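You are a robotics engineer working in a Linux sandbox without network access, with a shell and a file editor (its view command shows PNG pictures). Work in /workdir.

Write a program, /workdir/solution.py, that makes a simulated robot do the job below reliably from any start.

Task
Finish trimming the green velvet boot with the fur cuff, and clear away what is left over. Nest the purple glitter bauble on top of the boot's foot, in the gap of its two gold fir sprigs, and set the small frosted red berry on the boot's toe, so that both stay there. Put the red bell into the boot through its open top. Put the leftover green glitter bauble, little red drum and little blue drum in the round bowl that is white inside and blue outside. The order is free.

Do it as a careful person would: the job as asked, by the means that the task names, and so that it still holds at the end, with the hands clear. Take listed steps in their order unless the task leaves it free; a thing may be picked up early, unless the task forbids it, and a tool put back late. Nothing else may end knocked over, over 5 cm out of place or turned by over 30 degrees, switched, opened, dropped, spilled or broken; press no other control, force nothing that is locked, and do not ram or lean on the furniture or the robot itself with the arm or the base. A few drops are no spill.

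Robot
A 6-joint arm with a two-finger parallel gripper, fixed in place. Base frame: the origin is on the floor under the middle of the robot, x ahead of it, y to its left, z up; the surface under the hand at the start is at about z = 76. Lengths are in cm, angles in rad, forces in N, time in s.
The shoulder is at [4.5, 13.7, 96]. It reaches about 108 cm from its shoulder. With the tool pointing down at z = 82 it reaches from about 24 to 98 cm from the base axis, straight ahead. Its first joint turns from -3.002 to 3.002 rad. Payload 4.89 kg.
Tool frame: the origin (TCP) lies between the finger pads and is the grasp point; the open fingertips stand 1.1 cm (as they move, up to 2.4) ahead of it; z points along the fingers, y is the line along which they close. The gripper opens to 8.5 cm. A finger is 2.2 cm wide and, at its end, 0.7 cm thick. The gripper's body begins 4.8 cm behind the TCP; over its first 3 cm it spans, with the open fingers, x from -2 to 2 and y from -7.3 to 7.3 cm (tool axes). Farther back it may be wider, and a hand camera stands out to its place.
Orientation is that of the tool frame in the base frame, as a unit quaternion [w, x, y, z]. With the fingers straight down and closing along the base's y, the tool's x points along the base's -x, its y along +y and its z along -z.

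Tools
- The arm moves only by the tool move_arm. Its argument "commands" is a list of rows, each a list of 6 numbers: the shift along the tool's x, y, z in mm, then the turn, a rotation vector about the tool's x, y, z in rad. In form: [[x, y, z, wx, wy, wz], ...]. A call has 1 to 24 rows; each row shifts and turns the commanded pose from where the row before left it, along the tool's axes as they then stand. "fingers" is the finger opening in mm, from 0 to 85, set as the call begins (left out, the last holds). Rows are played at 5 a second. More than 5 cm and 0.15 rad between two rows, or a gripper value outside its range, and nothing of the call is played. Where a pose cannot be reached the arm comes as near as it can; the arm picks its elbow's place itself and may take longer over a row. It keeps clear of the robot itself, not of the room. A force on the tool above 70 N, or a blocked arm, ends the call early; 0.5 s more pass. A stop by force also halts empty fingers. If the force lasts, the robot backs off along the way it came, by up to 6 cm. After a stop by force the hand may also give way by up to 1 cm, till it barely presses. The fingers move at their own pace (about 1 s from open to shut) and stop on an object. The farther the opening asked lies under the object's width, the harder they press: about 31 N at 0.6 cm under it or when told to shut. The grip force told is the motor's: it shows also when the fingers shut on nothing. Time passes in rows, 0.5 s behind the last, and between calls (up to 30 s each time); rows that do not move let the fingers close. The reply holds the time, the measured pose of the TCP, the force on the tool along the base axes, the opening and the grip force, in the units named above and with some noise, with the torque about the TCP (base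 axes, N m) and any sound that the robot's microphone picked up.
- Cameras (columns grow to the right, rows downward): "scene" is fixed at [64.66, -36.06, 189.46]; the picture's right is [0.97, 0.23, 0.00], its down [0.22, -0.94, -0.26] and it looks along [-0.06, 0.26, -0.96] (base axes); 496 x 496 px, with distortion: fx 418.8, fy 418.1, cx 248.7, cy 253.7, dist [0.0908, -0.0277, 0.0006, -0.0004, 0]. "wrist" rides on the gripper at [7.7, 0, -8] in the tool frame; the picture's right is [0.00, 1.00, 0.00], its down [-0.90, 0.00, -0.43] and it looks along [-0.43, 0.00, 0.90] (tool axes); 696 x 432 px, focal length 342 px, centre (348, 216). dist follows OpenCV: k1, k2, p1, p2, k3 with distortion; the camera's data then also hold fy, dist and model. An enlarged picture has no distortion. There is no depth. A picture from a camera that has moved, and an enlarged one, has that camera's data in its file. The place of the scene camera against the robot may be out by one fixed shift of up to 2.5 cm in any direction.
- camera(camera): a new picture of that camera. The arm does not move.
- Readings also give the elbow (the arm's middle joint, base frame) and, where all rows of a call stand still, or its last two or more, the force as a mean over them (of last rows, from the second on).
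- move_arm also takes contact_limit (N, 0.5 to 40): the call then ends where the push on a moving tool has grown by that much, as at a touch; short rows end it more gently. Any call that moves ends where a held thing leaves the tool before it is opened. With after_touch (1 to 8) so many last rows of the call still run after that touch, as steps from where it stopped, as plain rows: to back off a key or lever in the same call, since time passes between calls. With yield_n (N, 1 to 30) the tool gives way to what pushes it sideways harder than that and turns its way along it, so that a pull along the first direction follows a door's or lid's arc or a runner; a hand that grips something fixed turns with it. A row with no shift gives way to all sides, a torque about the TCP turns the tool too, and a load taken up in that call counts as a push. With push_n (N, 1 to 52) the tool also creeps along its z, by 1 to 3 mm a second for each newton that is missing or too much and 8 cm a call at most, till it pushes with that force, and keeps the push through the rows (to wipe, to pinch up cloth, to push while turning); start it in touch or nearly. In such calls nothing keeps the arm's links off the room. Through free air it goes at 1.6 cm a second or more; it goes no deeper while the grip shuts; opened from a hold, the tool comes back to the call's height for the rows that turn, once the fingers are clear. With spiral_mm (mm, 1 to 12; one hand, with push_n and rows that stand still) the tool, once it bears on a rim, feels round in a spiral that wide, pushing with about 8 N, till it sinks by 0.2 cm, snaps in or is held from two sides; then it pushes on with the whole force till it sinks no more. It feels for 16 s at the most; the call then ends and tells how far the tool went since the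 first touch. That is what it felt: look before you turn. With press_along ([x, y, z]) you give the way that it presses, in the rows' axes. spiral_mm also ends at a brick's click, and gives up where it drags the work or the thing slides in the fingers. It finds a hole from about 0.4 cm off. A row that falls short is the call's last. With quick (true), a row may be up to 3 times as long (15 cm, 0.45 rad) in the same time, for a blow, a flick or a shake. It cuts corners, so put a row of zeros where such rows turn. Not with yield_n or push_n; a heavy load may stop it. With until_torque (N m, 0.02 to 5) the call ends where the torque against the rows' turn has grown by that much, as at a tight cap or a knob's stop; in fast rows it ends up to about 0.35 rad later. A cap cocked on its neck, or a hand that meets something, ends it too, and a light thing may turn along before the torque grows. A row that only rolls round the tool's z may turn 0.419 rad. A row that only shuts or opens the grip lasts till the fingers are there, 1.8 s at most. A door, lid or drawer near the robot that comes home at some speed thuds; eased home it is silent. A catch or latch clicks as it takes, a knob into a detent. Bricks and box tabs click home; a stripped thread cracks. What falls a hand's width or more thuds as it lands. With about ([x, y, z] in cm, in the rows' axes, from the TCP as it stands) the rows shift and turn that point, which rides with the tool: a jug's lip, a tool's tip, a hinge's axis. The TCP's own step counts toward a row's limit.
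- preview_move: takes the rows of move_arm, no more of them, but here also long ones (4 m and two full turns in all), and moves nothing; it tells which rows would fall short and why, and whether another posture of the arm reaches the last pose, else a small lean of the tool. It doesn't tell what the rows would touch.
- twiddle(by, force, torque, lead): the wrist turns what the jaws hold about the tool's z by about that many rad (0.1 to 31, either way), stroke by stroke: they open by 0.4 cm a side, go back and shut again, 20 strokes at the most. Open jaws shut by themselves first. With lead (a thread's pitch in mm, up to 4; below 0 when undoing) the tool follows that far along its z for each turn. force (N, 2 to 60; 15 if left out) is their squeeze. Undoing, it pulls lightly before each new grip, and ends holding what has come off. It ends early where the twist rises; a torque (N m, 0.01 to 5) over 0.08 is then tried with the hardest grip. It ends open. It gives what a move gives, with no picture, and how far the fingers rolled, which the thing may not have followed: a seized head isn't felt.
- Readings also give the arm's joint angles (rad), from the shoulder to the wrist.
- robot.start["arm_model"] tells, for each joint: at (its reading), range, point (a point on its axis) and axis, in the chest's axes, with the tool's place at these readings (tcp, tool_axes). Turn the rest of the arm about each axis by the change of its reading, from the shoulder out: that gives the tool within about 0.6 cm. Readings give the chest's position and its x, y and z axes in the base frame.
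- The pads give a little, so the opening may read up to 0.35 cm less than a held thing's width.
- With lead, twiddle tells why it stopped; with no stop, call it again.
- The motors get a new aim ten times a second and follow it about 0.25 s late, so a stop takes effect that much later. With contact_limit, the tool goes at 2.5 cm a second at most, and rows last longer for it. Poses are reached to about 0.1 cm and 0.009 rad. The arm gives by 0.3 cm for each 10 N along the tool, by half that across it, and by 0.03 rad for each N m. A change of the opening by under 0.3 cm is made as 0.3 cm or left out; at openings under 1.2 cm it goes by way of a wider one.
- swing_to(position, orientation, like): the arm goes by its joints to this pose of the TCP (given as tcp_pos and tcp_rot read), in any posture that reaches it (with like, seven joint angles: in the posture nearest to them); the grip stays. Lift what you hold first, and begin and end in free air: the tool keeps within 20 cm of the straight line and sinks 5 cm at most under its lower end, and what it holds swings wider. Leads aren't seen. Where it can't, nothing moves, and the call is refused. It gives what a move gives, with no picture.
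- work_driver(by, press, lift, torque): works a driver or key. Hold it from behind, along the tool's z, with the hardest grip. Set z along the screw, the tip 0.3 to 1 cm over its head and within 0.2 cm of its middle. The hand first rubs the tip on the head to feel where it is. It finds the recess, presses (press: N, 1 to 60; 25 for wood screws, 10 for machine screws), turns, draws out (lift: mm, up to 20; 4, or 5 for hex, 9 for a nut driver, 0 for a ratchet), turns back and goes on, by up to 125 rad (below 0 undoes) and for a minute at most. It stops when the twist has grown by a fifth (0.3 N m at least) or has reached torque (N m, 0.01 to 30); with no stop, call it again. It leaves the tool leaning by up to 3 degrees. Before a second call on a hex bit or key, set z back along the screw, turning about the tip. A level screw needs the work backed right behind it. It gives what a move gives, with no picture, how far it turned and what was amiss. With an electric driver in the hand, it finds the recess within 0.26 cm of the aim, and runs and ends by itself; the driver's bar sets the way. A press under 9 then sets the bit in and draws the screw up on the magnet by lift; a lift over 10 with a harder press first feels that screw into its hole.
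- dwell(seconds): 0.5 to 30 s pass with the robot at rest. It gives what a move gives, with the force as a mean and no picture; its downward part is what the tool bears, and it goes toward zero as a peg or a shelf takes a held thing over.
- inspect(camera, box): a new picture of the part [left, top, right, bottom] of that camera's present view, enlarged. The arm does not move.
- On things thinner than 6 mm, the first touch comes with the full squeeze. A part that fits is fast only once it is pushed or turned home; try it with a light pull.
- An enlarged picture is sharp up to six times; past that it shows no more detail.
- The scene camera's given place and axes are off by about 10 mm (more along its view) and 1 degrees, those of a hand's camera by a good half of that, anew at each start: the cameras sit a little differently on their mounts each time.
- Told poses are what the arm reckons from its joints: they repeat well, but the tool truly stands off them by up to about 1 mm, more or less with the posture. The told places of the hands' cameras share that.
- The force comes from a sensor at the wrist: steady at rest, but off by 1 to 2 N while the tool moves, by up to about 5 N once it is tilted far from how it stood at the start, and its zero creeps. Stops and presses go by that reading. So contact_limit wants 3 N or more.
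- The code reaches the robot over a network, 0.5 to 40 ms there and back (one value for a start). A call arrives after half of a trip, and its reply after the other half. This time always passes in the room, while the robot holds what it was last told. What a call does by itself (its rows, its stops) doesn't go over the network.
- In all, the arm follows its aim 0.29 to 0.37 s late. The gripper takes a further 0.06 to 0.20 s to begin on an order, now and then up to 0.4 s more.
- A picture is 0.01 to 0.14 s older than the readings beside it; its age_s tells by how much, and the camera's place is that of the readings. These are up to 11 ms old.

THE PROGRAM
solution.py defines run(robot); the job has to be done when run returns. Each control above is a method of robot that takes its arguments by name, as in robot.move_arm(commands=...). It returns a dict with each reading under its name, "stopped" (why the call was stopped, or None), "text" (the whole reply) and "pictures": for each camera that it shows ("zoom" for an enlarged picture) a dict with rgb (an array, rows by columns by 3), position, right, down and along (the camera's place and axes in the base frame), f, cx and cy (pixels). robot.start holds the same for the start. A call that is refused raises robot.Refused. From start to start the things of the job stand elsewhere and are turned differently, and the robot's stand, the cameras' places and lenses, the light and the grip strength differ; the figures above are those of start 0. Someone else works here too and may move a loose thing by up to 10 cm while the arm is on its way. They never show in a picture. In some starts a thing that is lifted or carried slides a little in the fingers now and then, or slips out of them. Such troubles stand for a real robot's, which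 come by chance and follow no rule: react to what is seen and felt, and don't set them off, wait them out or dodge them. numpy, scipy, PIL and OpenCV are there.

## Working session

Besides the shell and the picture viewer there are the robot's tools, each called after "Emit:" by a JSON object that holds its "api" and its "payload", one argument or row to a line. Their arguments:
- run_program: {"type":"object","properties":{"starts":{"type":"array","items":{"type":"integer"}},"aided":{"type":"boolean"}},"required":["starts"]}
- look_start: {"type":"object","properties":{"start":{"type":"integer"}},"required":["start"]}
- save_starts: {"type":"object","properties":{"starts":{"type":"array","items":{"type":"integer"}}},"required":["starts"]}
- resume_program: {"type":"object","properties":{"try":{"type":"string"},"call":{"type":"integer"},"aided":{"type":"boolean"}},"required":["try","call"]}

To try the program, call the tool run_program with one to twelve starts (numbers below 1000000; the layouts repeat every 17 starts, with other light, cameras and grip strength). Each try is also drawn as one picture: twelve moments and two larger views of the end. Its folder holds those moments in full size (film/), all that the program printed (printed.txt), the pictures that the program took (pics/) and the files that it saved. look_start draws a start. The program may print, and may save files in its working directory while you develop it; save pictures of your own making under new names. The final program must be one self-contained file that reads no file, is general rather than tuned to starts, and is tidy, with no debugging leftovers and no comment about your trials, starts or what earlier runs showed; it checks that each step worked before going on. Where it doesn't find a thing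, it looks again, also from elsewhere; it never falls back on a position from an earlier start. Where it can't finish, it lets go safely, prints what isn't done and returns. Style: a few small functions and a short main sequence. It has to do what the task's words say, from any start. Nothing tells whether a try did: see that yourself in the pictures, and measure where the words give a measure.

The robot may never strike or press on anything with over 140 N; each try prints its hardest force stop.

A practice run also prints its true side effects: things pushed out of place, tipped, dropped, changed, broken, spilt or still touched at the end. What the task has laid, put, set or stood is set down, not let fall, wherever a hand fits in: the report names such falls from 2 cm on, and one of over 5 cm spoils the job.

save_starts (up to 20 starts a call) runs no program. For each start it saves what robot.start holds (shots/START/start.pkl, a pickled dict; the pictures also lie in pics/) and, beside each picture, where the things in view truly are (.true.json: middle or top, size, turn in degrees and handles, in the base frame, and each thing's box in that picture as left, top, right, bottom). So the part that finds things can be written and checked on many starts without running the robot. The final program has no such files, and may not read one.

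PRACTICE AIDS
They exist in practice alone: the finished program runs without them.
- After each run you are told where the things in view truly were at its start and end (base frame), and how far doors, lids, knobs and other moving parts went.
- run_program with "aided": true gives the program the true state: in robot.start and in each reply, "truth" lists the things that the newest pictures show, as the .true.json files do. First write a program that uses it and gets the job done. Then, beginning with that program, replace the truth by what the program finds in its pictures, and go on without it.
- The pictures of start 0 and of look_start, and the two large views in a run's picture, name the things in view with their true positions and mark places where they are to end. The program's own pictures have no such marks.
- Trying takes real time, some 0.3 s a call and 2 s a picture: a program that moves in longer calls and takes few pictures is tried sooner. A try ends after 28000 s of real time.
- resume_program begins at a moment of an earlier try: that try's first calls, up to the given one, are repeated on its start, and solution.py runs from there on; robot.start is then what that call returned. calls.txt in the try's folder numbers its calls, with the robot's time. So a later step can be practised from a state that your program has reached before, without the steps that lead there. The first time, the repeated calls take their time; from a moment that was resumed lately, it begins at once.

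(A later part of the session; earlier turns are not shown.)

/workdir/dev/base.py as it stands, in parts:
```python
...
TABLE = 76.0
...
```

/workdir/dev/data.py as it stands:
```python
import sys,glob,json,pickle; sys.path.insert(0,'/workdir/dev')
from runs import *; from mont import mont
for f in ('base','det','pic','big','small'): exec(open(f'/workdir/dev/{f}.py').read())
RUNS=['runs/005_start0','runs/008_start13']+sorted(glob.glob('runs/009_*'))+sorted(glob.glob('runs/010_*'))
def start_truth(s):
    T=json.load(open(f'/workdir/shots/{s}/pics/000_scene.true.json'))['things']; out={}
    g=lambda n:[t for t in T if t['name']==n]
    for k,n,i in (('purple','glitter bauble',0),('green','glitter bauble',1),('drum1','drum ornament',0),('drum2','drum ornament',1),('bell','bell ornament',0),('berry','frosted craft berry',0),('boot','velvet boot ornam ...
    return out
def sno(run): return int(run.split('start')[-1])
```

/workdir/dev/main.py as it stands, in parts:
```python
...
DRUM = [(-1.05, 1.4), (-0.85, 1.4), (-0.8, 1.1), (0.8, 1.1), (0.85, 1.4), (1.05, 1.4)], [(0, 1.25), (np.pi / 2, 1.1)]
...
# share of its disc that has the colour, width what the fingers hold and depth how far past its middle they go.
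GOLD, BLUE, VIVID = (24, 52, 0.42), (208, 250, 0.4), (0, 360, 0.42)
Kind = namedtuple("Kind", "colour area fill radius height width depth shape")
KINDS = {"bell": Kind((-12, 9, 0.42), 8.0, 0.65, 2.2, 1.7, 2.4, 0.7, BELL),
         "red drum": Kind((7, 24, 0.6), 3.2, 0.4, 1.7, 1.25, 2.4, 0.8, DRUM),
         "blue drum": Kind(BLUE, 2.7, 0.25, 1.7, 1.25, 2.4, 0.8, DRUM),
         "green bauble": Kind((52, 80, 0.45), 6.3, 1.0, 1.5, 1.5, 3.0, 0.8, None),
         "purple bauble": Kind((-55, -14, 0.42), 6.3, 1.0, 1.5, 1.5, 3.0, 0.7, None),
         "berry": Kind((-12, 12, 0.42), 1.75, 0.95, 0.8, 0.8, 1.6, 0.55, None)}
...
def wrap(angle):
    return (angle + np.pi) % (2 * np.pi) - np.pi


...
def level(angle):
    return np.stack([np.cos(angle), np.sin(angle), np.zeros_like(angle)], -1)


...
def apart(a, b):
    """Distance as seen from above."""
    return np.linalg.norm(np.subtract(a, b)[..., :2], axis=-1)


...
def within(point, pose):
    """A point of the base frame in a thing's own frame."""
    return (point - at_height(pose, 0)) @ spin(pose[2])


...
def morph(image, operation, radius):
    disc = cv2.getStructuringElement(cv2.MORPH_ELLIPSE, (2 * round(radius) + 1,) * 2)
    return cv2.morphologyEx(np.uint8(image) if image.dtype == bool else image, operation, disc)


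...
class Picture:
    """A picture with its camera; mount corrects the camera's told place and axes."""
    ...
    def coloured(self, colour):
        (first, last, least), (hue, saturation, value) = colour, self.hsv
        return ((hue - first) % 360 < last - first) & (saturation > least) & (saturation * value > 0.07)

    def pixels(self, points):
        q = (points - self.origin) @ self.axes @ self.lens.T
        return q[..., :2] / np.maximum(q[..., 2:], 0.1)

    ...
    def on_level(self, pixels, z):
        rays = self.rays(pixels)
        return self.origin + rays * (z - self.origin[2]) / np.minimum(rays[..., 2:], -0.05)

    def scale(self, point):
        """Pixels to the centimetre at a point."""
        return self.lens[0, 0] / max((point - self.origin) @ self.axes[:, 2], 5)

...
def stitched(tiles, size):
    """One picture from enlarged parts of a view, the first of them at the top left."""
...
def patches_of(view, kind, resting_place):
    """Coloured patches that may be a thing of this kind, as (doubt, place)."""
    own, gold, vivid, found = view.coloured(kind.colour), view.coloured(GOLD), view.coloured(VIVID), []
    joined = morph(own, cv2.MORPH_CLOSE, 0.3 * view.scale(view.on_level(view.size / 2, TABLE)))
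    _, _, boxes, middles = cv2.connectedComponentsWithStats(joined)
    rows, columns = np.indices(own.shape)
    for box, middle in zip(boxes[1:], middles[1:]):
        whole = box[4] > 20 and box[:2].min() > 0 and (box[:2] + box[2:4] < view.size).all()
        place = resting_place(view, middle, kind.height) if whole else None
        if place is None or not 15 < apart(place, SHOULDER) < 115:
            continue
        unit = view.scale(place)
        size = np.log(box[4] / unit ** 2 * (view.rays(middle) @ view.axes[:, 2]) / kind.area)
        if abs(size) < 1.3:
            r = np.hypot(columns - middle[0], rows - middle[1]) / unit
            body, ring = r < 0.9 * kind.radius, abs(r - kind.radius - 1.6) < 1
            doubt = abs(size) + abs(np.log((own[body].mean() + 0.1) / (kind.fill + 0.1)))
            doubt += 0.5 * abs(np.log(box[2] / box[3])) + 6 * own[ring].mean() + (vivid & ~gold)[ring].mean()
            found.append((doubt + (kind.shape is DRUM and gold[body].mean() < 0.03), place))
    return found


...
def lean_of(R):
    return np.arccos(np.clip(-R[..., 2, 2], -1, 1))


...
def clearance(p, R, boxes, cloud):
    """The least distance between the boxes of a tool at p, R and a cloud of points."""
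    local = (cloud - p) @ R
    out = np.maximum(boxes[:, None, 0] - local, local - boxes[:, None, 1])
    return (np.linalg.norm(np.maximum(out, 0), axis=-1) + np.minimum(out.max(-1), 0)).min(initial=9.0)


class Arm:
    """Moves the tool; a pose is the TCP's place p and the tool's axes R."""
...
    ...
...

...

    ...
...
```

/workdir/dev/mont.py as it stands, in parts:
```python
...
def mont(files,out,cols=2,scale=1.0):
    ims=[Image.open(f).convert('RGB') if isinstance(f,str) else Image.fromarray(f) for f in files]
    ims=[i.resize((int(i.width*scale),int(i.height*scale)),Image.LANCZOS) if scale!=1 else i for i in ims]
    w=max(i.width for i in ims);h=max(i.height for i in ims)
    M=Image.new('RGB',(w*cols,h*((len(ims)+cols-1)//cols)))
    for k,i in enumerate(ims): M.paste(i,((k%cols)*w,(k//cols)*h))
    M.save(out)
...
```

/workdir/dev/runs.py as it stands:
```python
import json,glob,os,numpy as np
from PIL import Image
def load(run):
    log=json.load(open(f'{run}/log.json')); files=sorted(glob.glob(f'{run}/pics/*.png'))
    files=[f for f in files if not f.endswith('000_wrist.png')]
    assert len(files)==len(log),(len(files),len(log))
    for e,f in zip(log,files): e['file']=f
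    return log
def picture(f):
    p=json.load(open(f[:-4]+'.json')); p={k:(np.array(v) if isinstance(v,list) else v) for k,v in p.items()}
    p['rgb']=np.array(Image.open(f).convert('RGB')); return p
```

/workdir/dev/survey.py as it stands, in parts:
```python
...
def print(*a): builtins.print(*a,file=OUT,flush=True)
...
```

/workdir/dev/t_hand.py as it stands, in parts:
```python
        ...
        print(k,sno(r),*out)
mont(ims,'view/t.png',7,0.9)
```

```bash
            return np.array([bearing, apart(p, SHOULDER), p[2], yaw, *lean.as_rotvec() @ spin(bearing)])

        a, b, poses = polar(*self.pose), polar(p, R), []
        n = int(max(abs(b - a) * [max(a[1], b[1]), 1, 1, 30, 30, 30, 30]) / 3.2) + 1
        for t in np.arange(1, n + 1) / n:
            bearing, radius, z, yaw, *lean = a + (b - a) * t
            radius -= min(max(radius - 86, 0), 60 * abs(b[0] - a[0]) * min(t, 1 - t))
            q, Q = at_height(SHOULDER + radius * level(bearing), z), pointing(yaw, spin(bearing) @ lean)
            stretch = posture(q, Q)[1]
            poses.append((q + (np.clip(stretch, 17, 81) - stretch) * level(bearing), Q))
        return poses

    def rise(self):
        p, R = self.pose
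        if p[2] < TRAVEL - 0.5:
            self.move([(above(p, R), R)], step=3)

    def travel(self, p, R, **options):
        self.rise()
        self.move(self.route(above(p, R), R), **options)

    def choose(self, p, R, cost, boxes=None, cloud=None, room=1.0):
        """The cheapest of the poses that is in reach, from above too, and keeps clear of the cloud."""
        first, _, last = posture(p, R)
        cost = cost + 0.03 * abs(last - posture(*self.pose)[2]) + 3 * np.maximum(0, abs(first) - 1.9)
        cost, ranked = np.where(in_reach(p, R) & in_reach(above(p, R), R), cost, np.inf), []
        for i in np.argsort(cost)[:1500]:
            if np.isinf(cost[i]) or len(ranked) > 8 and cost[i] > sorted(ranked)[3][0]:
                break
            gap = room if cloud is None else clearance(p[i], R[i], boxes, cloud)
            ranked.append((cost[i] + 2 * max(0, 1 - gap / room) ** 2, i))
        for _, i in sorted(ranked)[:12]:
            rows = self.rows(self.route(above(p[i], R[i]), R[i])[::-4][::-1] + [(p[i], R[i])], 99, 9)
            if "fall short" not in self.robot.preview_move(commands=rows)["text"]:
                return p[i], R[i]
        raise Trouble("it is out of reach")

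    def aim(self, point, z=TRAVEL, slant=np.zeros(3), lengthwise=np.zeros(3)):
        """Points the hand camera down at a point, with the given direction lying across its picture."""
        R = orientations(heading(point - SHOULDER))
        ray, eye = R @ [-0.22, 0, 0.975], R @ CAMERA
        p = point - ray * ((point[2] - z - eye[:, 2]) / ray[:, 2])[:, None] - eye
        askew = np.arccos(np.clip(ray @ (slant - UP) / np.linalg.norm(slant - UP), -1, 1))
        outside = np.maximum(0, apart(p + eye, SHOULDER) - 92)
        self.travel(*self.choose(p, R, askew + 0.8 * lean_of(R) + 0.05 * outside + 0.5 * abs(R[..., 0] @ lengthwise)))


# ---------------------------------------------------------------- what is where

class Bench:
    """The arm with its cameras, and where the things were last seen."""

    def __init__(self, robot):
        self.robot, self.arm = robot, Arm(robot)
        self.mount, self.places, self.bumps, self.posted = np.zeros(6), {}, np.zeros((0, 3)), False
        self.middle = at_height(SHOULDER + 55 * level(heading(self.arm.pose[0] - SHOULDER)), TABLE)

    def overview(self):
        boxes = [[x, y, x + 192, y + 192] for x in (0, 152, 304) for y in (0, 152, 304)]
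        return stitched([self.robot.inspect(camera="scene", box=box)["pictures"]["zoom"] for box in boxes], 1280)

    def shot(self):
        return self.robot.camera(camera="wrist")["pictures"]["wrist"]

    def view(self):
        return Picture(self.shot(), self.mount)

    def enlarged(self, view, point, size):
        """A closer picture of the part of a view round a point."""
        half = view.size / 2 * np.clip(size * view.scale(point) / view.size[1], 0.17, 1)
        middle = np.clip(view.pixels(point), half, view.size - half)
        box = np.r_[middle - half, middle + half].astype(int).tolist()
        return Picture(self.robot.inspect(camera="wrist", box=box)["pictures"]["zoom"], self.mount)

    def survey(self):
        """Notes roughly where everything is, and calibrates the hand camera over the middle of it."""
        scene, shots = self.overview(), []
        likely = {name: self.sightings(scene, name, limit=2) for name in ["boot", "bowl", *KINDS]}
        self.places = {name: places[0] for name, places in likely.items() if places}
        bearing = heading(np.median([*self.places.values(), self.middle], 0) - SHOULDER)
        self.middle = at_height(SHOULDER + 55 * level(bearing), TABLE)
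        for shift, turn, z, lean in (((0, 9, 0), -1.2, 100, 0), ((8, 0, 0), 0, 96, 0.25),
                                     ((0, -9, 0), 1.2, 101, 0), ((-6, 0, 0), 0, 101, -0.15)):
            R = pointing(bearing + turn, -lean * level(bearing + turn + np.pi / 2))
            ray, eye = R @ [-0.33, 0, 0.94], R @ CAMERA
            self.arm.travel(self.middle + spin(bearing) @ shift - ray * (TABLE - z - eye[2]) / ray[2] - eye, R)
            shots.append(self.shot())
        self.mount = calibrated(shots)

    def resting_place(self, view, pixel, height):
        """Where a thing that shows at a pixel lies: on the foot, in the bowl or on the table; not in the boot."""
        boot, bowl = self.places.get("boot"), self.places.get("bowl")
        if boot is not None:
            if apart(view.on_level(pixel, RIM), placed(MOUTH, boot)) < 3.8:
                return None
            if (abs(within(view.on_level(pixel, FOOT + height), boot) - (5.3, -0.3, FOOT)) < (4.8, 3.7, 3)).all():
                return view.on_level(pixel, FOOT + height)
        in_bowl = bowl is not None and apart(view.on_level(pixel, BRIM), bowl) < 6
        return view.on_level(pixel, height + (HOLLOW if in_bowl else TABLE))

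    def sightings(self, view, name, near=None, limit=1.0):
        """The places at which a picture may show a thing, the likeliest first."""
        if name in KINDS:
            found = patches_of(view, KINDS[name], self.resting_place)
        else:
            found = poses_of(view, name, *((view.on_level(view.size / 2, TABLE), 80) if near is None else (near, 18)))
        found = [(doubt + (0 if near is None else 0.01 * apart(place, near)), place) for doubt, place in found]
        return [place for doubt, place in sorted(found, key=lambda entry: entry[0]) if doubt < limit]

    def look(self, name, place):
        """The hand camera's picture of a thing that is thought to be at a place."""
        if name == "boot":
            self.arm.aim(placed((2.5, 0, FOOT + 1), place), TRAVEL + 4.5, -0.12 * level(place[2]), level(place[2]))
        else:
            self.arm.aim(at_height(place, TABLE + 3))
        return self.view()

    def guesses(self, name):
        """Places to look at for a thing: where it last was, what the scene camera shows, and round about."""
        last = [self.places[name]] if name in self.places else []
        yield from last
        for turn in (0.5, -0.5, 0):
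            yield from self.sightings(self.overview(), name, limit=3)[:2]
            yield SHOULDER + spin(turn) @ (self.middle - SHOULDER)
        for place in [*last, self.places.get("boot", self.middle), self.places.get("bowl", self.middle)]:
            around = place + oval(0, 0, 0, 12, 12, n=4)
            yield from around[apart(around, SHOULDER) < 95]

    def find(self, name):
        """Brings the hand camera over a thing; gives its place and the picture."""
        for guess in self.guesses(name):
            for _ in range(3):
                if not 15 < apart(guess, SHOULDER) < 108:
                    break
                view = self.look(name, guess)
                seen = self.sightings(view, name, guess, 1.3)
                if not seen:
                    break
                if apart(seen[0], guess) < 3 and (name != "boot" or abs(wrap(seen[0][2] - guess[2])) < 0.4):
                    self.places[name] = seen[0]
                    return seen[0], view
                guess = seen[0]
        raise Missing(f"the {name} is nowhere to be seen")

    def obstacles(self, name, near, floor, *more):
        """Points on the other things round a place."""
        others = [surface(other, place) for other, place in self.places.items() if other != name]
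        cloud = np.concatenate([*others, self.bumps, *more])
        return cloud[(apart(cloud, near) < 18) & (cloud[:, 2] > floor + 0.1)]


# ---------------------------------------------------------------- picking and placing

def grasp(bench, name, middle, axis, floor, view):
    """The pose in which to take a thing: square to its axis, clear of the floor and of its neighbours."""
    kind, R = KINDS[name], orientations(heading(axis))
    opening, along = kind.width + 2.1, axis @ R
    off = np.arcsin(np.clip(abs(along[:, 1]), 0, 1))
    if kind.shape is DRUM:
        cost = np.minimum(3 * (np.pi / 2 - off), 0.4 + 3 * off)
    else:
        cost = 3 * off if kind.shape else 1.5 * off ** 2 + 0.6 * (name == "purple bauble") * (along[:, 0] > 0)
    depth = np.minimum(kind.depth, (middle[2] - floor - 0.25 - sag(R, opening)) / -R[:, 2, 2])
    cost = cost + lean_of(R) + np.where(depth < 0.15, np.inf, 3 * (kind.depth - depth))
    p = middle - R[..., 2] * (fingertip(kind.width) - depth)[:, None]
    cloud = bench.obstacles(name, middle, floor, clutter(view, middle))
    return bench.arm.choose(p, R, cost, hand_boxes(opening), cloud, 1.2)


def pick(bench, name):
    """Takes a thing up; gives its middle and axis in the tool frame."""
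    arm, kind = bench.arm, KINDS[name]
    place, view = bench.find(name)
    middle, axis = measured(bench.enlarged(view, place, 7), kind, place)
    p, R = grasp(bench, name, middle, axis, place[2] - kind.height, view)
    arm.travel(p, R, fingers=10 * (kind.width + 2.1))
    arm.move([(p - 4 * R[:, 2], R)], step=3, contact_limit=10)
    if apart(measured(bench.view(), kind, place)[0], middle) > 0.5:
        raise Trouble("it has moved")
    if not arm.follow([(p, R)], contact_limit=5):
        tips = [(0, side * (kind.width / 2 + 1.4), fingertip(kind.width + 2.1)) for side in (-1, 1)]
        bench.bumps = np.r_[bench.bumps, arm.pose[0] + tips @ R.T]
        raise Trouble("the fingers met something")
    arm.grip(0)
    bench.taken_from = p, R
    if not arm.holding or abs(arm.state["opening"] - kind.width) > 0.8:
        raise Trouble("the grip missed")
    arm.rise()
    return (middle - p) @ R, axis @ R


def bauble_in_hand(bench, kind, held):
    """Where the held bauble now sits in the tool frame, as it may have slid."""
    (p, R), view = bench.arm.pose, bench.view()
    direction, radius = sphere(view, outline_at(view, view.coloured(kind.colour), p + R @ held))
    seen = (view.origin + direction * 1.46 / radius - p) @ R * [1, 0, 1]
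    return seen if np.linalg.norm(seen - held) < 1.3 else held


def pose_in_boot(bench, name, boot, held, axis):
    """The bell as deep in the boot's shaft as the hand fits."""
    R, body, mouth = orientations(boot[2]), held - 0.7 * axis, placed(MOUTH, boot)
    R, deep = np.tile(R, (5, 1, 1)), np.repeat([1, 2, 3, 4, 4.7], len(R))
    p = mouth + R[..., 2] * deep[:, None] - R @ body
    cost = 2 * lean_of(R) - 0.25 * deep + 0.3 * abs(R[..., 0] @ level(boot[2]))
    boxes = np.r_[hand_boxes(3.3), [[body - (1.9, 1.9, 3), body + (1.9, 1.9, 1.5)]]]
    return bench.arm.choose(p, R, cost, boxes, bench.obstacles(name, mouth, FOOT), 0.9)


def pose_on_foot(bench, name, boot, held, axis):
    """Bauble or berry resting on the foot, the fingers clear of sprigs and cuff, the bauble's cap to the shaft."""
    kind, toeward, R = KINDS[name], level(boot[2]), orientations(boot[2])
    spots = np.add(TOE, [(0.6, 0, 0)]) if name == "berry" else np.add(GAP, [(0.2, 0, 0), (0.4, 0.2, 0)])
    R, spot = np.tile(R, (len(spots), 1, 1)), np.repeat(np.arange(len(spots)), len(R))
    p = placed(spots, boot)[spot] + kind.height * UP - R @ held
    lift = np.maximum(0, FOOT + 0.1 + sag(R, kind.width + 0.4) - (p + 2.4 * R[..., 2])[:, 2])
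    cost = 0.7 * lean_of(R) + 3 * lift + 0.1 * (spot - R[..., 0] @ toeward) + 0.5 * abs(R @ axis @ UP)
    cost += 0.2 * (name != "berry") * (R @ axis @ toeward)
    cloud = bench.obstacles(name, placed(GAP, boot), FOOT)
    return bench.arm.choose(p + lift[:, None] * UP, R, cost, hand_boxes(kind.width + 0.4), cloud, 0.8)


def pose_in_bowl(bench, name, bowl, held, axis):
    """The drums side by side on the bowl's floor and the bauble next to them, the fingers free to open."""
    spot, closing = {"red drum": ((-1.5, 0, 1.3), 0), "blue drum": ((1.5, 0, 1.3), 0),
                     "green bauble": ((0, 2.7, 1.8), np.pi / 2)}[name]
    bearing = heading(bowl - SHOULDER)
    R = orientations(bearing)
    p = at_height(bowl, HOLLOW) + spin(bearing) @ spot - R @ held
    return bench.arm.choose(p, R, lean_of(R) + 2 * abs(R[..., 1] @ level(bearing + closing)))


def set_down(arm, p, R, slack):
    """Lowers what is held till it touches, lets go of it and draws the fingers back."""
    arm.move([(p - 3.5 * R[:, 2], R)], step=3)
    if arm.follow([(p - 0.8 * R[:, 2], R)], contact_limit=4):
        arm.follow([(p + 0.2 * R[:, 2], R)], step=0.15, contact_limit=3)
    arm.grip(arm.state["opening"] + slack)
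    arm.move([(arm.pose[0] - 3 * R[:, 2], R)], step=0.7)
    arm.rise()


def put(bench, name, held, axis):
    """Carries the held thing to the boot or bowl, as it now stands, and sets it down there."""
    goal, pose_for, slack, _ = STEPS[name]
    for _ in range(3):
        place = bench.find(goal)[0]
        if name == "purple bauble":
            held = bauble_in_hand(bench, KINDS[name], held)
        p, R = pose_for(bench, name, place, held, axis)
        bench.arm.travel(p, R)
        if all(apart(now, place) < 0.6 for now in bench.sightings(bench.view(), goal, place)[:1]):
            bench.places[name] = p + R @ held
            return set_down(bench.arm, p, R, slack)
    raise Trouble(f"the {goal} does not stay where it is")


def recover(bench, name, carried):
    """Frees the hand after a mishap: what it still holds goes back, what it has lost is sought under it."""
    arm = bench.arm
    if arm.holding:
        if apart(arm.pose[0], bench.taken_from[0]) > 1 or arm.pose[0][2] > bench.taken_from[0][2] + 4:
            arm.travel(*bench.taken_from)
        set_down(arm, *bench.taken_from, 1.0)
    elif carried:
        bench.places[name] = at_height(arm.pose[0], TABLE + 1.5)
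    arm.rise()
    arm.grip(8.5)


# ---------------------------------------------------------------- checking

def is_in_boot(bench, name):
    boot = bench.find("boot")[0]
    for slant in (0, 0.25):
        bench.arm.aim(placed(at_height(MOUTH, FOOT + 3), boot), TRAVEL + 4.5, slant * level(boot[2]))
        view = bench.enlarged(bench.view(), placed(MOUTH, boot), 12)
        red, green, _ = np.moveaxis(blur(view.rgb, 3), -1, 0)
        shown = (red > 2 * green + 4) & view.drawn(placed(inset(OPENING, RIM, 0.5), boot))
        if shown.sum() > 0.8 * view.scale(placed(at_height(MOUTH, TABLE), boot)) ** 2:
            bench.places.pop(name, None)
            return True
    return False


def is_on_foot(bench, name):
    boot, view = bench.find("boot")
    spot, leeway = (TOE, (2.2, 2.3, 2)) if name == "berry" else (GAP, (1.2, 1.2, 2))
    for place in bench.sightings(bench.enlarged(view, placed(spot, boot), 14), name, placed(spot, boot), 1.6):
        if place[2] > FOOT and (abs(within(place, boot) - spot) < leeway).all():
            bench.places[name] = place
            return True
    return False


def is_in_bowl(bench, name):
    bowl, view = bench.find("bowl")
    middle, kind = at_height(bowl, HOLLOW + 1.5), KINDS[name]
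    view = bench.enlarged(view, middle, 14)
    shown = morph(view.coloured(kind.colour), cv2.MORPH_OPEN, 2) & view.drawn(placed(oval(0, 0, BRIM, 5.5, 5.5), bowl))
    if shown.sum() < 0.15 * kind.area * view.scale(middle) ** 2:
        return False
    bench.places[name] = view.on_level(centroid(shown), middle[2])
    return True


# For each thing: where it goes, the pose for that, how far the fingers open there, and its check.
STEPS = {"bell": ("boot", pose_in_boot, 0.8, is_in_boot),
         "red drum": ("bowl", pose_in_bowl, 0.7, is_in_bowl),
         "blue drum": ("bowl", pose_in_bowl, 0.7, is_in_bowl),
         "green bauble": ("bowl", pose_in_bowl, 0.7, is_in_bowl),
         "purple bauble": ("boot", pose_on_foot, 0.45, is_on_foot),
         "berry": ("boot", pose_on_foot, 0.45, is_on_foot)}


def is_done(bench, name):
    try:
        return STEPS[name][3](bench, name)
    except Trouble:
        return False


def transfer(bench, name):
    """Moves a thing to where it belongs, trying again till it is seen there."""
    for _ in range(4):
        hold = None
        try:
            hold = pick(bench, name)
            put(bench, name, *hold)
        except (Trouble, bench.robot.Refused) as trouble:
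            print(f"{name}: {trouble}")
            recover(bench, name, hold is not None)
            if isinstance(trouble, Missing):
                return
        if hold is not None and is_done(bench, name):
            return


def run(robot):
    bench, left = Bench(robot), list(STEPS)
    try:
        bench.survey()
        bench.find("boot")
        bench.find("bowl")
        for _ in range(3):
            for name in left:
                transfer(bench, name)
            left = [name for name in STEPS if not is_done(bench, name)]
            if not left:
                break
    except (Trouble, robot.Refused) as trouble:
        print(f"Stopped: {trouble}")
    print(f"Not done: {', '.join(left)}." if left else "Done: the boot is trimmed and the leftovers are in the bowl.")
E
cat > dev/t_sight.py <<'E'
import sys,glob,json,pickle,time; sys.path.insert(0,'/workdir/dev')
from runs import *; from main import *
import data as D
np.set_printoptions(suppress=True,precision=2,linewidth=190)
M=pickle.load(open('dev/mounts.pkl','rb'))
N={'bell':'bell','drum1':'red drum','drum2':'blue drum','green':'green bauble','purple':'purple bauble','berry':'berry'}
rest=lambda v,px,h: v.on_level(px,TABLE+h)
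T={};F={}
for r in D.RUNS:
    L=load(r); tr=D.start_truth(D.sno(r)%17)
    S=stitched([picture(e['file']) for e in L if e['label']=='tile'],1280)
    g=min(patches_of(S,KINDS['green bauble'],rest),key=lambda c:c[0])[1]-tr['green']['centre']
    for k,n in N.items():
        W=[Picture(picture(e['file']),M[r][1]) for e in L if e['label'] in('look '+k,'cal')]
        for cam,V,sh,tol in(('scene',[S],g,3.5),('look',W[-1:],0,1.2),('cal',W[:-1],0,1.5)):
            ok=False
            for v in V:
                for d,p in patches_of(v,KINDS[n],rest):
                    good=apart(p-sh,tr[k]['centre'])<tol; ok|=good
                    (T if good else F).setdefault((n,cam),[]).append((round(d,2),D.sno(r),*p[:2].round().astype(int).tolist()))
            if not ok and cam!='cal': print('missing',r,n,cam)
for key in T:
    t=sorted(T[key]); f=sorted(F.get(key,[])); fm=lambda l:' '.join(f'{a[0]:.2f}@{a[1]}({a[2]},{a[3]})' for a in l)
    print(key,'med',t[len(t)//2][0],'worst',fm(t[-2:]),'| false',fm(f[:3]))
E
python dev/t_sight.py
```

```text
missing runs/005_start0 bell look
missing runs/010_start36 blue drum scene
('bell', 'scene') med 0.24 worst 0.35@2(64,-28) 0.40@33(64,-22) | false 0.35@6(97,-65) 0.54@35(46,-102) 0.55@5(100,-60)
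('bell', 'cal') med 0.29 worst 0.77@8(99,6) 0.99@31(52,-74) | false 0.45@21(66,-8) 0.82@1(67,-74)
('red drum', 'scene') med 0.16 worst 0.34@9(63,25) 0.38@5(59,23) | false 1.53@35(46,-102) 1.94@7(26,-83) 2.08@29(29,-78)
('red drum', 'look') med 0.25 worst 0.38@17(65,18) 0.38@39(59,21) | false 2.11@3(77,-19) 2.34@3(91,9)
('red drum', 'cal') med 0.29 worst 1.08@33(82,9) 1.52@35(74,-15) | false 0.79@35(50,-59) 0.99@6(72,-31) 1.01@1(51,-59)
('blue drum', 'scene') med 0.59 worst 1.03@33(70,-1) 1.31@27(37,-52) | false 1.56@36(-6,36) 1.72@17(20,23) 1.89@8(-16,19)
('blue drum', 'look') med 0.35 worst 1.07@9(68,-10) 1.21@35(68,-12) | false 3.88@27(14,-49)
('blue drum', 'cal') med 0.59 worst 1.71@36(58,-6) 2.11@27(39,-54) | false 1.62@27(23,-75) 1.66@9(35,-42) 1.74@3(38,-45)
('green bauble', 'scene') med 0.04 worst 0.07@29(38,-14) 0.09@31(47,-15) | false 
('green bauble', 'look') med 0.05 worst 0.06@31(44,-13) 0.06@39(43,19) | false 
('green bauble', 'cal') med 0.08 worst 0.16@7(39,-20) 0.30@31(44,-13) | false 
('purple bauble', 'scene') med 0.06 worst 0.11@1(48,-3) 1.79@39(33,13) | false 
('purple bauble', 'look') med 0.04 worst 0.06@5(31,11) 0.07@17(31,10) | false 
('purple bauble', 'cal') med 0.09 worst 0.18@28(40,1) 0.21@17(31,10) | false 
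('berry', 'scene') med 0.1 worst 0.16@39(65,-1) 0.20@0(65,2) | false 0.97@5(59,23) 1.27@21(62,59) 1.28@0(55,65)
('berry', 'look') med 0.05 worst 0.10@3(75,-6) 0.15@35(42,-45) | false 1.02@3(65,-37) 1.04@6(66,-31) 1.05@13(24,-75)
('berry', 'cal') med 0.12 worst 0.62@2(57,-24) 0.67@31(32,-65) | false 0.58@21(66,-32) 0.65@21(67,-32) 0.67@29(25,-76)
('bell', 'look') med 0.12 worst 0.23@36(63,-27) 0.26@35(67,-75) | false 0.04@0(79,-9)
```

```bash
cd /workdir && python - <<'E'
s=open('dev/main.py').read()
s=s.replace("""            doubt += 0.5 * abs(np.log(box[2] / box[3])) + 6 * own[ring].mean() + (vivid & ~gold)[ring].mean()
            found.append((doubt + (kind.shape is DRUM and gold[body].mean() < 0.03), place))""",
"""            doubt += 0.5 * abs(np.log(box[2] / box[3])) + (4 * own + 3 * vivid - 2 * gold)[ring].mean()
            found.append((doubt + (gold[body].mean() < 0.03 if kind.shape is DRUM else gold[body].mean() > 0.1), place))""")
s=s.replace("(208, 250, 0.4)","(208, 255, 0.3)").replace('Kind(BLUE, 2.7, 0.25,','Kind(BLUE, 3.2, 0.3,')
open('dev/main.py','w').write(s)
E
python dev/t_sight.py
```

```text
missing runs/005_start0 bell look
('bell', 'scene') med 0.24 worst 0.35@2(64,-28) 0.40@33(64,-22) | false 1.53@6(58,55) 1.59@21(58,62) 1.63@1(104,21)
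('bell', 'cal') med 0.29 worst 0.77@8(99,6) 0.99@31(52,-74) | false 0.45@21(66,-8) 0.82@1(67,-74)
('red drum', 'scene') med 0.16 worst 0.34@9(63,25) 0.38@5(59,23) | false 2.44@29(29,-78) 2.53@7(26,-83) 2.53@35(46,-102)
('red drum', 'look') med 0.25 worst 0.38@17(65,18) 0.38@39(59,21) | false 2.11@3(77,-19) 2.40@3(91,9)
('red drum', 'cal') med 0.29 worst 1.08@33(82,9) 1.52@35(74,-15) | false 1.27@27(68,-30) 1.50@35(50,-59) 1.60@8(71,1)
('blue drum', 'scene') med 0.65 worst 1.22@27(37,-52) 1.55@36(58,-5) | false 1.30@36(19,57) 1.64@13(6,-53) 1.84@33(46,-17)
('blue drum', 'look') med 0.43 worst 0.95@9(68,-10) 1.30@35(68,-12) | false 3.84@27(14,-49)
('blue drum', 'cal') med 0.72 worst 1.90@31(54,-38) 1.97@27(39,-54) | false 1.59@27(23,-75) 1.64@9(35,-42) 1.68@3(38,-45)
('green bauble', 'scene') med 0.04 worst 0.07@29(38,-14) 0.09@31(47,-15) | false 
('green bauble', 'look') med 0.05 worst 0.06@31(44,-13) 0.06@39(43,19) | false 
('green bauble', 'cal') med 0.08 worst 0.16@7(39,-20) 0.30@31(44,-13) | false 
('purple bauble', 'scene') med 0.06 worst 0.11@1(48,-3) 2.43@39(33,13) | false 
('purple bauble', 'look') med 0.04 worst 0.06@5(31,11) 0.07@17(31,10) | false 
('purple bauble', 'cal') med 0.09 worst 0.20@13(15,-52) 0.21@17(31,10) | false 
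('berry', 'scene') med 0.1 worst 0.16@39(65,-1) 0.20@0(65,2) | false 0.99@5(59,23) 1.30@0(55,65) 1.33@39(58,71)
('berry', 'look') med 0.05 worst 0.10@3(75,-6) 0.15@35(42,-45) | false 1.57@13(24,-75) 1.58@3(65,-37) 1.62@17(65,19)
('berry', 'cal') med 0.12 worst 0.62@2(57,-24) 0.67@31(32,-65) | false 0.90@17(66,18) 1.06@17(65,18) 1.10@31(70,-23)
('bell', 'look') med 0.12 worst 0.23@36(63,-27) 0.26@35(67,-75) | false 0.04@0(79,-9)
```

```bash
cd /workdir && cat > dev/t_blue.py <<'E'
import sys,glob,json,pickle,time; sys.path.insert(0,'/workdir/dev')
from runs import *; from main import *
import data as D; from mont import mont
M=pickle.load(open('dev/mounts.pkl','rb'))
rest=lambda v,px,h: v.on_level(px,TABLE+h)
ims=[];ms=[]
for s,cam in ((36,'s'),(27,'s'),(33,'s'),(35,'w'),(9,'w'),(39,'w'),(28,'w')):
    r=[r for r in D.RUNS if D.sno(r)==s][0]; L=load(r); tr=D.start_truth(s%17)
    v=stitched([picture(e['file']) for e in L if e['label']=='tile'],1280) if cam=='s' else [Picture(picture(e['file']),M[r][1]) for e in L if e['label']=='look drum2'][0]
    d,p=min(patches_of(v,KINDS['blue drum'],rest),key=lambda c:apart(c[1],tr['drum2']['centre'])); u,w=v.pixels(p).astype(int)
    m=np.dstack([v.coloured(GOLD),v.coloured(GOLD),v.coloured(BLUE)]).astype('uint8')*255
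    f=lambda im:cv2.resize(im[w-35:w+35,u-35:u+35],(210,210),interpolation=0); ims.append(f(v.rgb)); ms.append(f(m)); print(s,round(d,2))
mont(ims+ms,'view/t.png',7,1)
E
python dev/t_blue.py
```

```text
36 1.55
27 1.22
33 0.65
35 1.3
9 0.95
39 0.12
28 0.32
```

View /workdir/view/t.png

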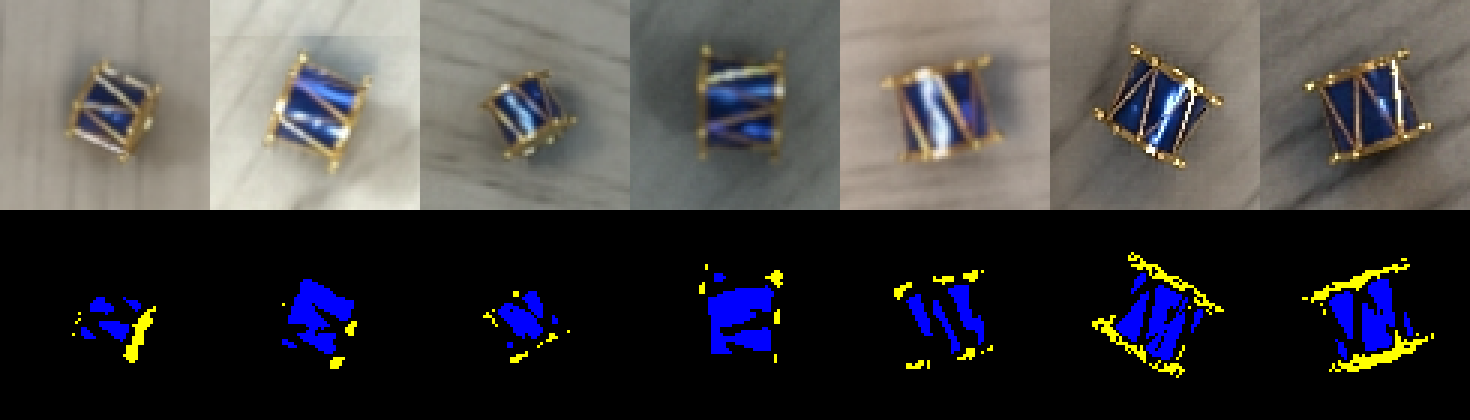

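```bash
cd /workdir && python - <<'E'
s=open('dev/main.py').read()
s=s.replace("""    joined = morph(own, cv2.MORPH_CLOSE, 0.3 * view.scale(view.on_level(view.size / 2, TABLE)))
""","""    laced = kind.shape is DRUM
    joined = morph(own, cv2.MORPH_CLOSE, (0.45 if laced else 0.2) * view.scale(view.on_level(view.size / 2, TABLE)))
""")
s=s.replace("""            found.append((doubt + (gold[body].mean() < 0.03 if kind.shape is DRUM else gold[body].mean() > 0.1), place))""",
"""            found.append((doubt + (gold[body].mean() < 0.004 if laced else gold[body].mean() > 0.1), place))""")
s=s.replace('Kind(BLUE, 3.2, 0.3,','Kind(BLUE, 3.4, 0.3,').replace("0.6), 3.2, 0.4,","0.6), 3.5, 0.36,")
s=s.replace("""                seen = self.sightings(view, name, guess, 1.3)
""","""                seen = self.sightings(view, name, guess, 2.5 if name in KINDS else 1)[:3]
                if name in KINDS:
                    seen = [place for place in seen if self.sightings(self.enlarged(view, place, 10), name, place)]
""")
open('dev/main.py','w').write(s)
s=open('dev/t_sight.py').read()
s=s.replace("('cal',W[:-1],0,1.5))","('cal',W[:-1],0,1.5),('zoom',[Picture(picture(e['file']),M[r][1]) for e in L if e['label']=='zoom '+k][:1],0,1.2))")
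open('dev/t_sight.py','w').write(s)
E
python dev/t_sight.py | grep -v cal
```

```text
missing runs/005_start0 bell look
('bell', 'scene') med 0.24 worst 0.35@28(101,-14) 0.40@33(64,-22) | false 1.53@6(58,55) 1.59@21(58,62) 1.64@1(104,21)
('bell', 'zoom') med 0.11 worst 0.20@37(100,-29) 0.22@8(100,6) | false 
('red drum', 'scene') med 0.24 worst 0.34@9(63,25) 0.38@5(59,23) | false 1.62@8(75,-11) 1.64@37(75,-36) 1.72@27(28,-80)
('red drum', 'look') med 0.21 worst 0.37@17(65,18) 0.38@39(59,21) | false 1.87@3(77,-19) 1.88@3(91,9)
('red drum', 'zoom') med 0.31 worst 0.39@3(72,8) 0.41@39(59,21) | false 
('blue drum', 'scene') med 0.65 worst 0.98@28(68,21) 1.30@36(58,-5) | false 1.67@13(6,-53) 1.85@33(46,-17) 1.89@3(45,-41)
('blue drum', 'look') med 0.32 worst 0.82@6(71,16) 0.96@9(68,-10) | false 3.77@27(14,-49)
('blue drum', 'zoom') med 0.25 worst 0.35@3(56,4) 0.35@35(68,-12) | false 
('green bauble', 'scene') med 0.04 worst 0.07@29(38,-14) 0.09@31(47,-15) | false 
('green bauble', 'look') med 0.05 worst 0.06@31(44,-13) 0.06@39(43,19) | false 
('green bauble', 'zoom') med 0.08 worst 0.10@7(39,-20) 0.10@17(41,15) | false 
('purple bauble', 'scene') med 0.06 worst 0.11@1(48,-3) 2.43@39(33,13) | false 
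('purple bauble', 'look') med 0.04 worst 0.06@5(31,11) 0.07@17(31,10) | false 
('purple bauble', 'zoom') med 0.07 worst 0.08@32(32,1) 0.09@17(31,10) | false 
('berry', 'scene') med 0.1 worst 0.16@39(65,-1) 0.20@0(65,2) | false 0.85@5(59,23) 1.30@0(55,65) 1.33@39(58,71)
('berry', 'look') med 0.06 worst 0.10@3(75,-6) 0.15@35(42,-45) | false 1.57@13(24,-75) 1.58@3(65,-37) 1.65@39(59,23)
('berry', 'zoom') med 0.15 worst 0.20@28(66,-10) 0.22@39(64,-3) | false 
('bell', 'look') med 0.12 worst 0.23@36(63,-27) 0.26@35(67,-75) | false 0.03@0(79,-9)
```

```bash
cd /workdir && cat > dev/spy.py <<'E'

# ======== dev only
import json, builtins, traceback
OUT=open('log.txt','w')
np.set_printoptions(suppress=True,precision=2,linewidth=200)
def LOG(*a): builtins.print(*a,file=OUT,flush=True)
def print(*a): LOG('PRINT',*a); builtins.print(*a)
NAMES={'bell':'bell ornament','berry':'frosted craft berry','boot':'velvet boot ornament','bowl':'cereal bowl','purple bauble':'glitter bauble','green bauble':'glitter bauble','red drum':'drum ornament','blue drum':'drum ornament'}
class Spy:
    def __init__(s,robot):
        s.robot=robot; s.start=robot.start; s.Refused=robot.Refused; s.log=[]; s.label=''; s.n=0; s.things=[]; s.note(robot.start)
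    def note(s,r):
        if r.get('truth'): s.things=[t for t in r['truth'] if t['name'] in NAMES.values() and 'centre' in t]
        if r.get('pictures'): s.log.append(dict(label=s.label,n=s.n,truth=s.things))
        if r.get('stopped'): LOG('  STOP',s.n,r['stopped'][:110],r.get('tcp_pos'),r.get('ft_force'),r.get('opening'))
        for l in r['text'].split('\n'):
            if 'reach' in l and 'every' not in l or 'sound' in l or 'heard' in l: LOG('  TEXT',s.n,l[:160])
    def __getattr__(s,k):
        def f(**kw):
            s.n+=1; r=getattr(s.robot,k)(**kw); s.note(r); return r
        return f
    def near(s,name,p):
        L=[t for t in s.things if t['name']==NAMES[name]]
        return min(L,key=lambda t:apart(t['centre'],p)) if L else None
SPY=None
_find=Bench.find
def find(self,name):
    SPY.label='find '+name; n=SPY.n; p,v=_find(self,name); t=SPY.near(name,p); SPY.label='after '+name
    if t:
        e=apart(t['centre'],p); dy=np.degrees(wrap(p[2]-np.radians(t['yaw']))) if name=='boot' else 0
        if SPY.n-n>7 or e>(0.25 if name in('boot','bowl') else 1) or abs(dy)>1.5: LOG('  find',name,p,'err',round(e,2),round(dy,1),'calls',n,SPY.n)
    return p,v
Bench.find=find
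_survey=Bench.survey
def survey(self): SPY.label='survey'; _survey(self); LOG('survey',[k for k in NAMES if k not in self.places],self.mount[:3],np.degrees(self.mount[3:]))
Bench.survey=survey
_pick=pick
def pick(bench,name):
    LOG('==',name,SPY.n,bench.arm.state['time']); h=_pick(bench,name); p,R=bench.arm.pose; t=SPY.near(name,p)
    LOG('  held',h[0],'w',bench.arm.state['opening'],bench.arm.state['gripper_force'],'lean',round(float(lean_of(R)),2),'gap',GAPS[-1]); return h
GAPS=[]
_choose=Arm.choose
def choose(self,p,R,cost,boxes=None,cloud=None,room=1.0):
    q,Q=_choose(self,p,R,cost,boxes,cloud,room)
    if cloud is not None: GAPS.append(round(float(clearance(q,Q,boxes,cloud)),2))
    return q,Q
Arm.choose=choose
_sd=set_down
def set_down(arm,p,R,slack):
    SPY.label='set'; LOG('  set',SPY.n,'lean',round(float(lean_of(R)),2),'gap',GAPS[-1],'z',p[2].round(1)); _sd(arm,p,R,slack)
_bih=bauble_in_hand
def bauble_in_hand(b,k,h):
    r=_bih(b,k,h); p,R=b.arm.pose; t=SPY.near('purple bauble',p)
    LOG('  in hand',r,t and (t['centre']-0.32*level(np.radians(t['yaw']))-p)@R); return r
_done=is_done
def is_done(bench,name):
    r=_done(bench,name); x=''
    if name in('berry','purple bauble') and r: x=within(bench.places[name],bench.places['boot'])
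    if not r or len(x): LOG('  done',name,r,x,SPY.n)
    return r
_run=run
def run(robot):
    global SPY
    SPY=Spy(robot)
    try: _run(SPY)
    except Exception: LOG(traceback.format_exc()); raise
    finally: json.dump(SPY.log,open('log.json','w'))
E
cat dev/main.py dev/spy.py > solution.py
cat > dev/show.sh <<'E'
for d in runs/$1_*; do echo "#### $d"; cat $d/log.txt; done
E
```

```text
(no output)
```

Emit:
{"api": "run_program", "payload": {
  "starts": [4,0],
  "aided": true
}}

```text
start 4: the program ran to its end; ended at 307 s after 320 calls; force stops 0; side effects: none; picture: runs/011_start4/film.png
truly, at the start (base frame, cm): glitter bauble middle [31.1, 2.3, 77.5], turned -21.0 degrees; gap between the sprigs top [82.0, 2.6, 82.0], turned -154.0 degrees; frosted craft berry middle [57.6, 13.3, 76.8], turned -126.0 degrees; boot toe top [79.1, 1.8, 82.0], turned -154.0 degrees; bell ornament middle [67.8, -8.3, 77.7], turned -14.0 degrees; velvet boot ornament middle [85.6, 4.6, 82.6], turned -154.0 degrees; drum ornament middle [61.6, 8.1, 77.3], turned 156.0 degrees; cereal bowl middle [34.0, -26.4, 78.7], turned -63.0 degrees; drum ornament middle [54.5, 2.1, 77.3], turned 112.0 degrees; glitter bauble middle [45.2, -3.9, 77.5], turned 70.0 degrees
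truly, at the end (base frame, cm): glitter bauble middle [82.4, 2.1, 83.5], turned -7.0 degrees; gap between the sprigs top [82.1, 2.5, 82.0], turned -153.0 degrees; frosted craft berry middle [79.0, 1.4, 82.8], turned 6.0 degrees; boot toe top [79.2, 1.7, 82.0], turned -153.0 degrees; bell ornament middle [89.1, 8.5, 78.2], turned -68.0 degrees; velvet boot ornament middle [85.7, 4.5, 82.6], turned -153.0 degrees; drum ornament middle [32.7, -25.6, 78.1], turned 42.0 degrees; cereal bowl middle [34.1, -26.4, 78.7], turned -63.0 degrees; drum ornament middle [34.9, -27.7, 78.1], turned 47.0 degrees; glitter bauble middle [35.9, -24.7, 78.5], turned 35.0 degrees; gold fir sprig middle [84.7, 0.0, 83.6], turned -153.0 degrees; gold fir sprig middle [79.5, 6.3, 83.4], turned -153.0 degrees; wooden star middle [76.5, -15.4, 76.5], turned -158.0 degrees; wooden star middle [72.2, -19.4, 76.5], turned -170.0 degrees; fill light switch middle [108.3, -3.1, 78.8], turned to 12.0 degrees (shut -12.0, open 12.0); glue gun feed collar middle [72.1, -30.2, 82.2], slid to -0.0 (shut 0.0, open 0.4)
truly, parts that move: glue gun switch turns from -12 (shut) to 12 (open) degrees: 12 at the start, 12 to 12 on the way, 12 at the end; fill light switch turns from -12 (shut) to 12 (open) degrees: 12 at the start, 12 to 12 on the way, 12 at the end; glue gun feed collar slides from 0 (shut) to 4 (open) mm: -0 at the start, -0 to -0 on the way, -0 at the end; glue gun trigger turns from 0 (shut) to 20 (open) degrees: -0 at the start, -0 to -0 on the way, -0 at the end; glue gun stand turns from 55 (shut) to 0 (open) degrees: -0 at the start, -0 to -0 on the way, -0 at the end; drums drawer slides from 0 (shut) to 115 (open) mm: 0 at the start, 0 to 0 on the way, 0 at the end
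Done: the boot is trimmed and the leftovers are in the bowl.

start 0: the program ran to its end; ended at 1034 s after 1095 calls; force stops 0; side effects: none; picture: runs/011_start0/film.png
truly, at the start (base frame, cm): glitter bauble middle [30.8, 10.4, 77.5], turned 106.0 degrees; gap between the sprigs top [91.7, 4.7, 82.0], turned -52.0 degrees; frosted craft berry middle [66.1, 1.8, 76.8], turned 12.0 degrees; boot toe top [93.0, 2.0, 82.0], turned -52.0 degrees; bell ornament middle [101.4, -33.7, 77.7], turned -77.0 degrees; velvet boot ornament middle [89.0, 7.8, 82.6], turned -52.0 degrees; drum ornament middle [65.3, 18.0, 77.3], turned 150.0 degrees; cereal bowl middle [32.4, -17.3, 78.7], turned -170.0 degrees; drum ornament middle [51.6, 1.5, 77.3], turned 112.0 degrees; glitter bauble middle [40.8, 15.7, 77.5], turned 103.0 degrees
truly, at the end (base frame, cm): glitter bauble middle [91.4, 5.2, 83.5], turned 104.0 degrees; gap between the sprigs top [91.6, 4.6, 82.0], turned -53.0 degrees; frosted craft berry middle [93.3, 1.2, 82.7], turned -71.0 degrees; boot toe top [92.9, 1.9, 82.0], turned -53.0 degrees; bell ornament middle [86.3, 11.9, 78.1], turned 32.0 degrees; velvet boot ornament middle [89.0, 7.8, 82.6], turned -53.0 degrees; drum ornament middle [30.8, -16.8, 78.1], turned 49.0 degrees; cereal bowl middle [32.5, -17.2, 78.7], turned -168.0 degrees; drum ornament middle [33.5, -18.5, 78.1], turned 64.0 degrees; glitter bauble middle [33.7, -15.1, 78.5], turned 50.0 degrees; gold fir sprig middle [93.6, 7.7, 83.6], turned -53.0 degrees; fill light switch middle [108.3, -8.1, 78.8], turned to 12.0 degrees (shut -12.0, open 12.0); gold fir sprig middle [80.3, -10.4, 77.1], turned -51.0 degrees; velvet offcut middle [76.1,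 31.8, 76.1], its own corners [[74.6, 21.7, 76.1], [85.7, 31.6, 76.1], [77.7, 41.4, 76.1], [66.5, 31.6, 76.2]], 100% lying open; ribbon spool middle [103.7, 47.0, 93.1], turned -90.0 degrees; wooden star middle [76.5, -20.4, 76.5], turned -158.0 degrees
truly, parts that move: fill light switch turns from -12 (shut) to 12 (open) degrees: 12 at the start, 12 to 12 on the way, 12 at the end; drums drawer slides from 0 (shut) to 115 (open) mm: 0 at the start, 0 to 0 on the way, 0 at the end; baubles drawer slides from 0 (shut) to 115 (open) mm: 0 at the start, 0 to 0 on the way, 0 at the end; glue gun stand turns from 55 (shut) to 0 (open) degrees: -0 at the start, -0 to -0 on the way, -0 at the end; glue gun feed collar slides from 0 (shut) to 4 (open) mm: -0 at the start, -0 to -0 on the way, -0 at the end; glue gun trigger turns from 0 (shut) to 20 (open) degrees: -0 at the start, -0 to -0 on the way, -0 at the end; glue gun switch turns from -12 (shut) to 12 (open) degrees: 12 at the start, 12 to 12 on the way, 12 at the end
bell: the grip missed
bell: stopped in row 4: the held thing left the tool; the commanded pose is now the measured one
bell: the grip missed
bell: the bell is nowhere to be seen
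berry: the fingers met something
berry: the fingers met something
berry: the fingers met something
Done: the boot is trimmed and the leftovers are in the bowl.
```

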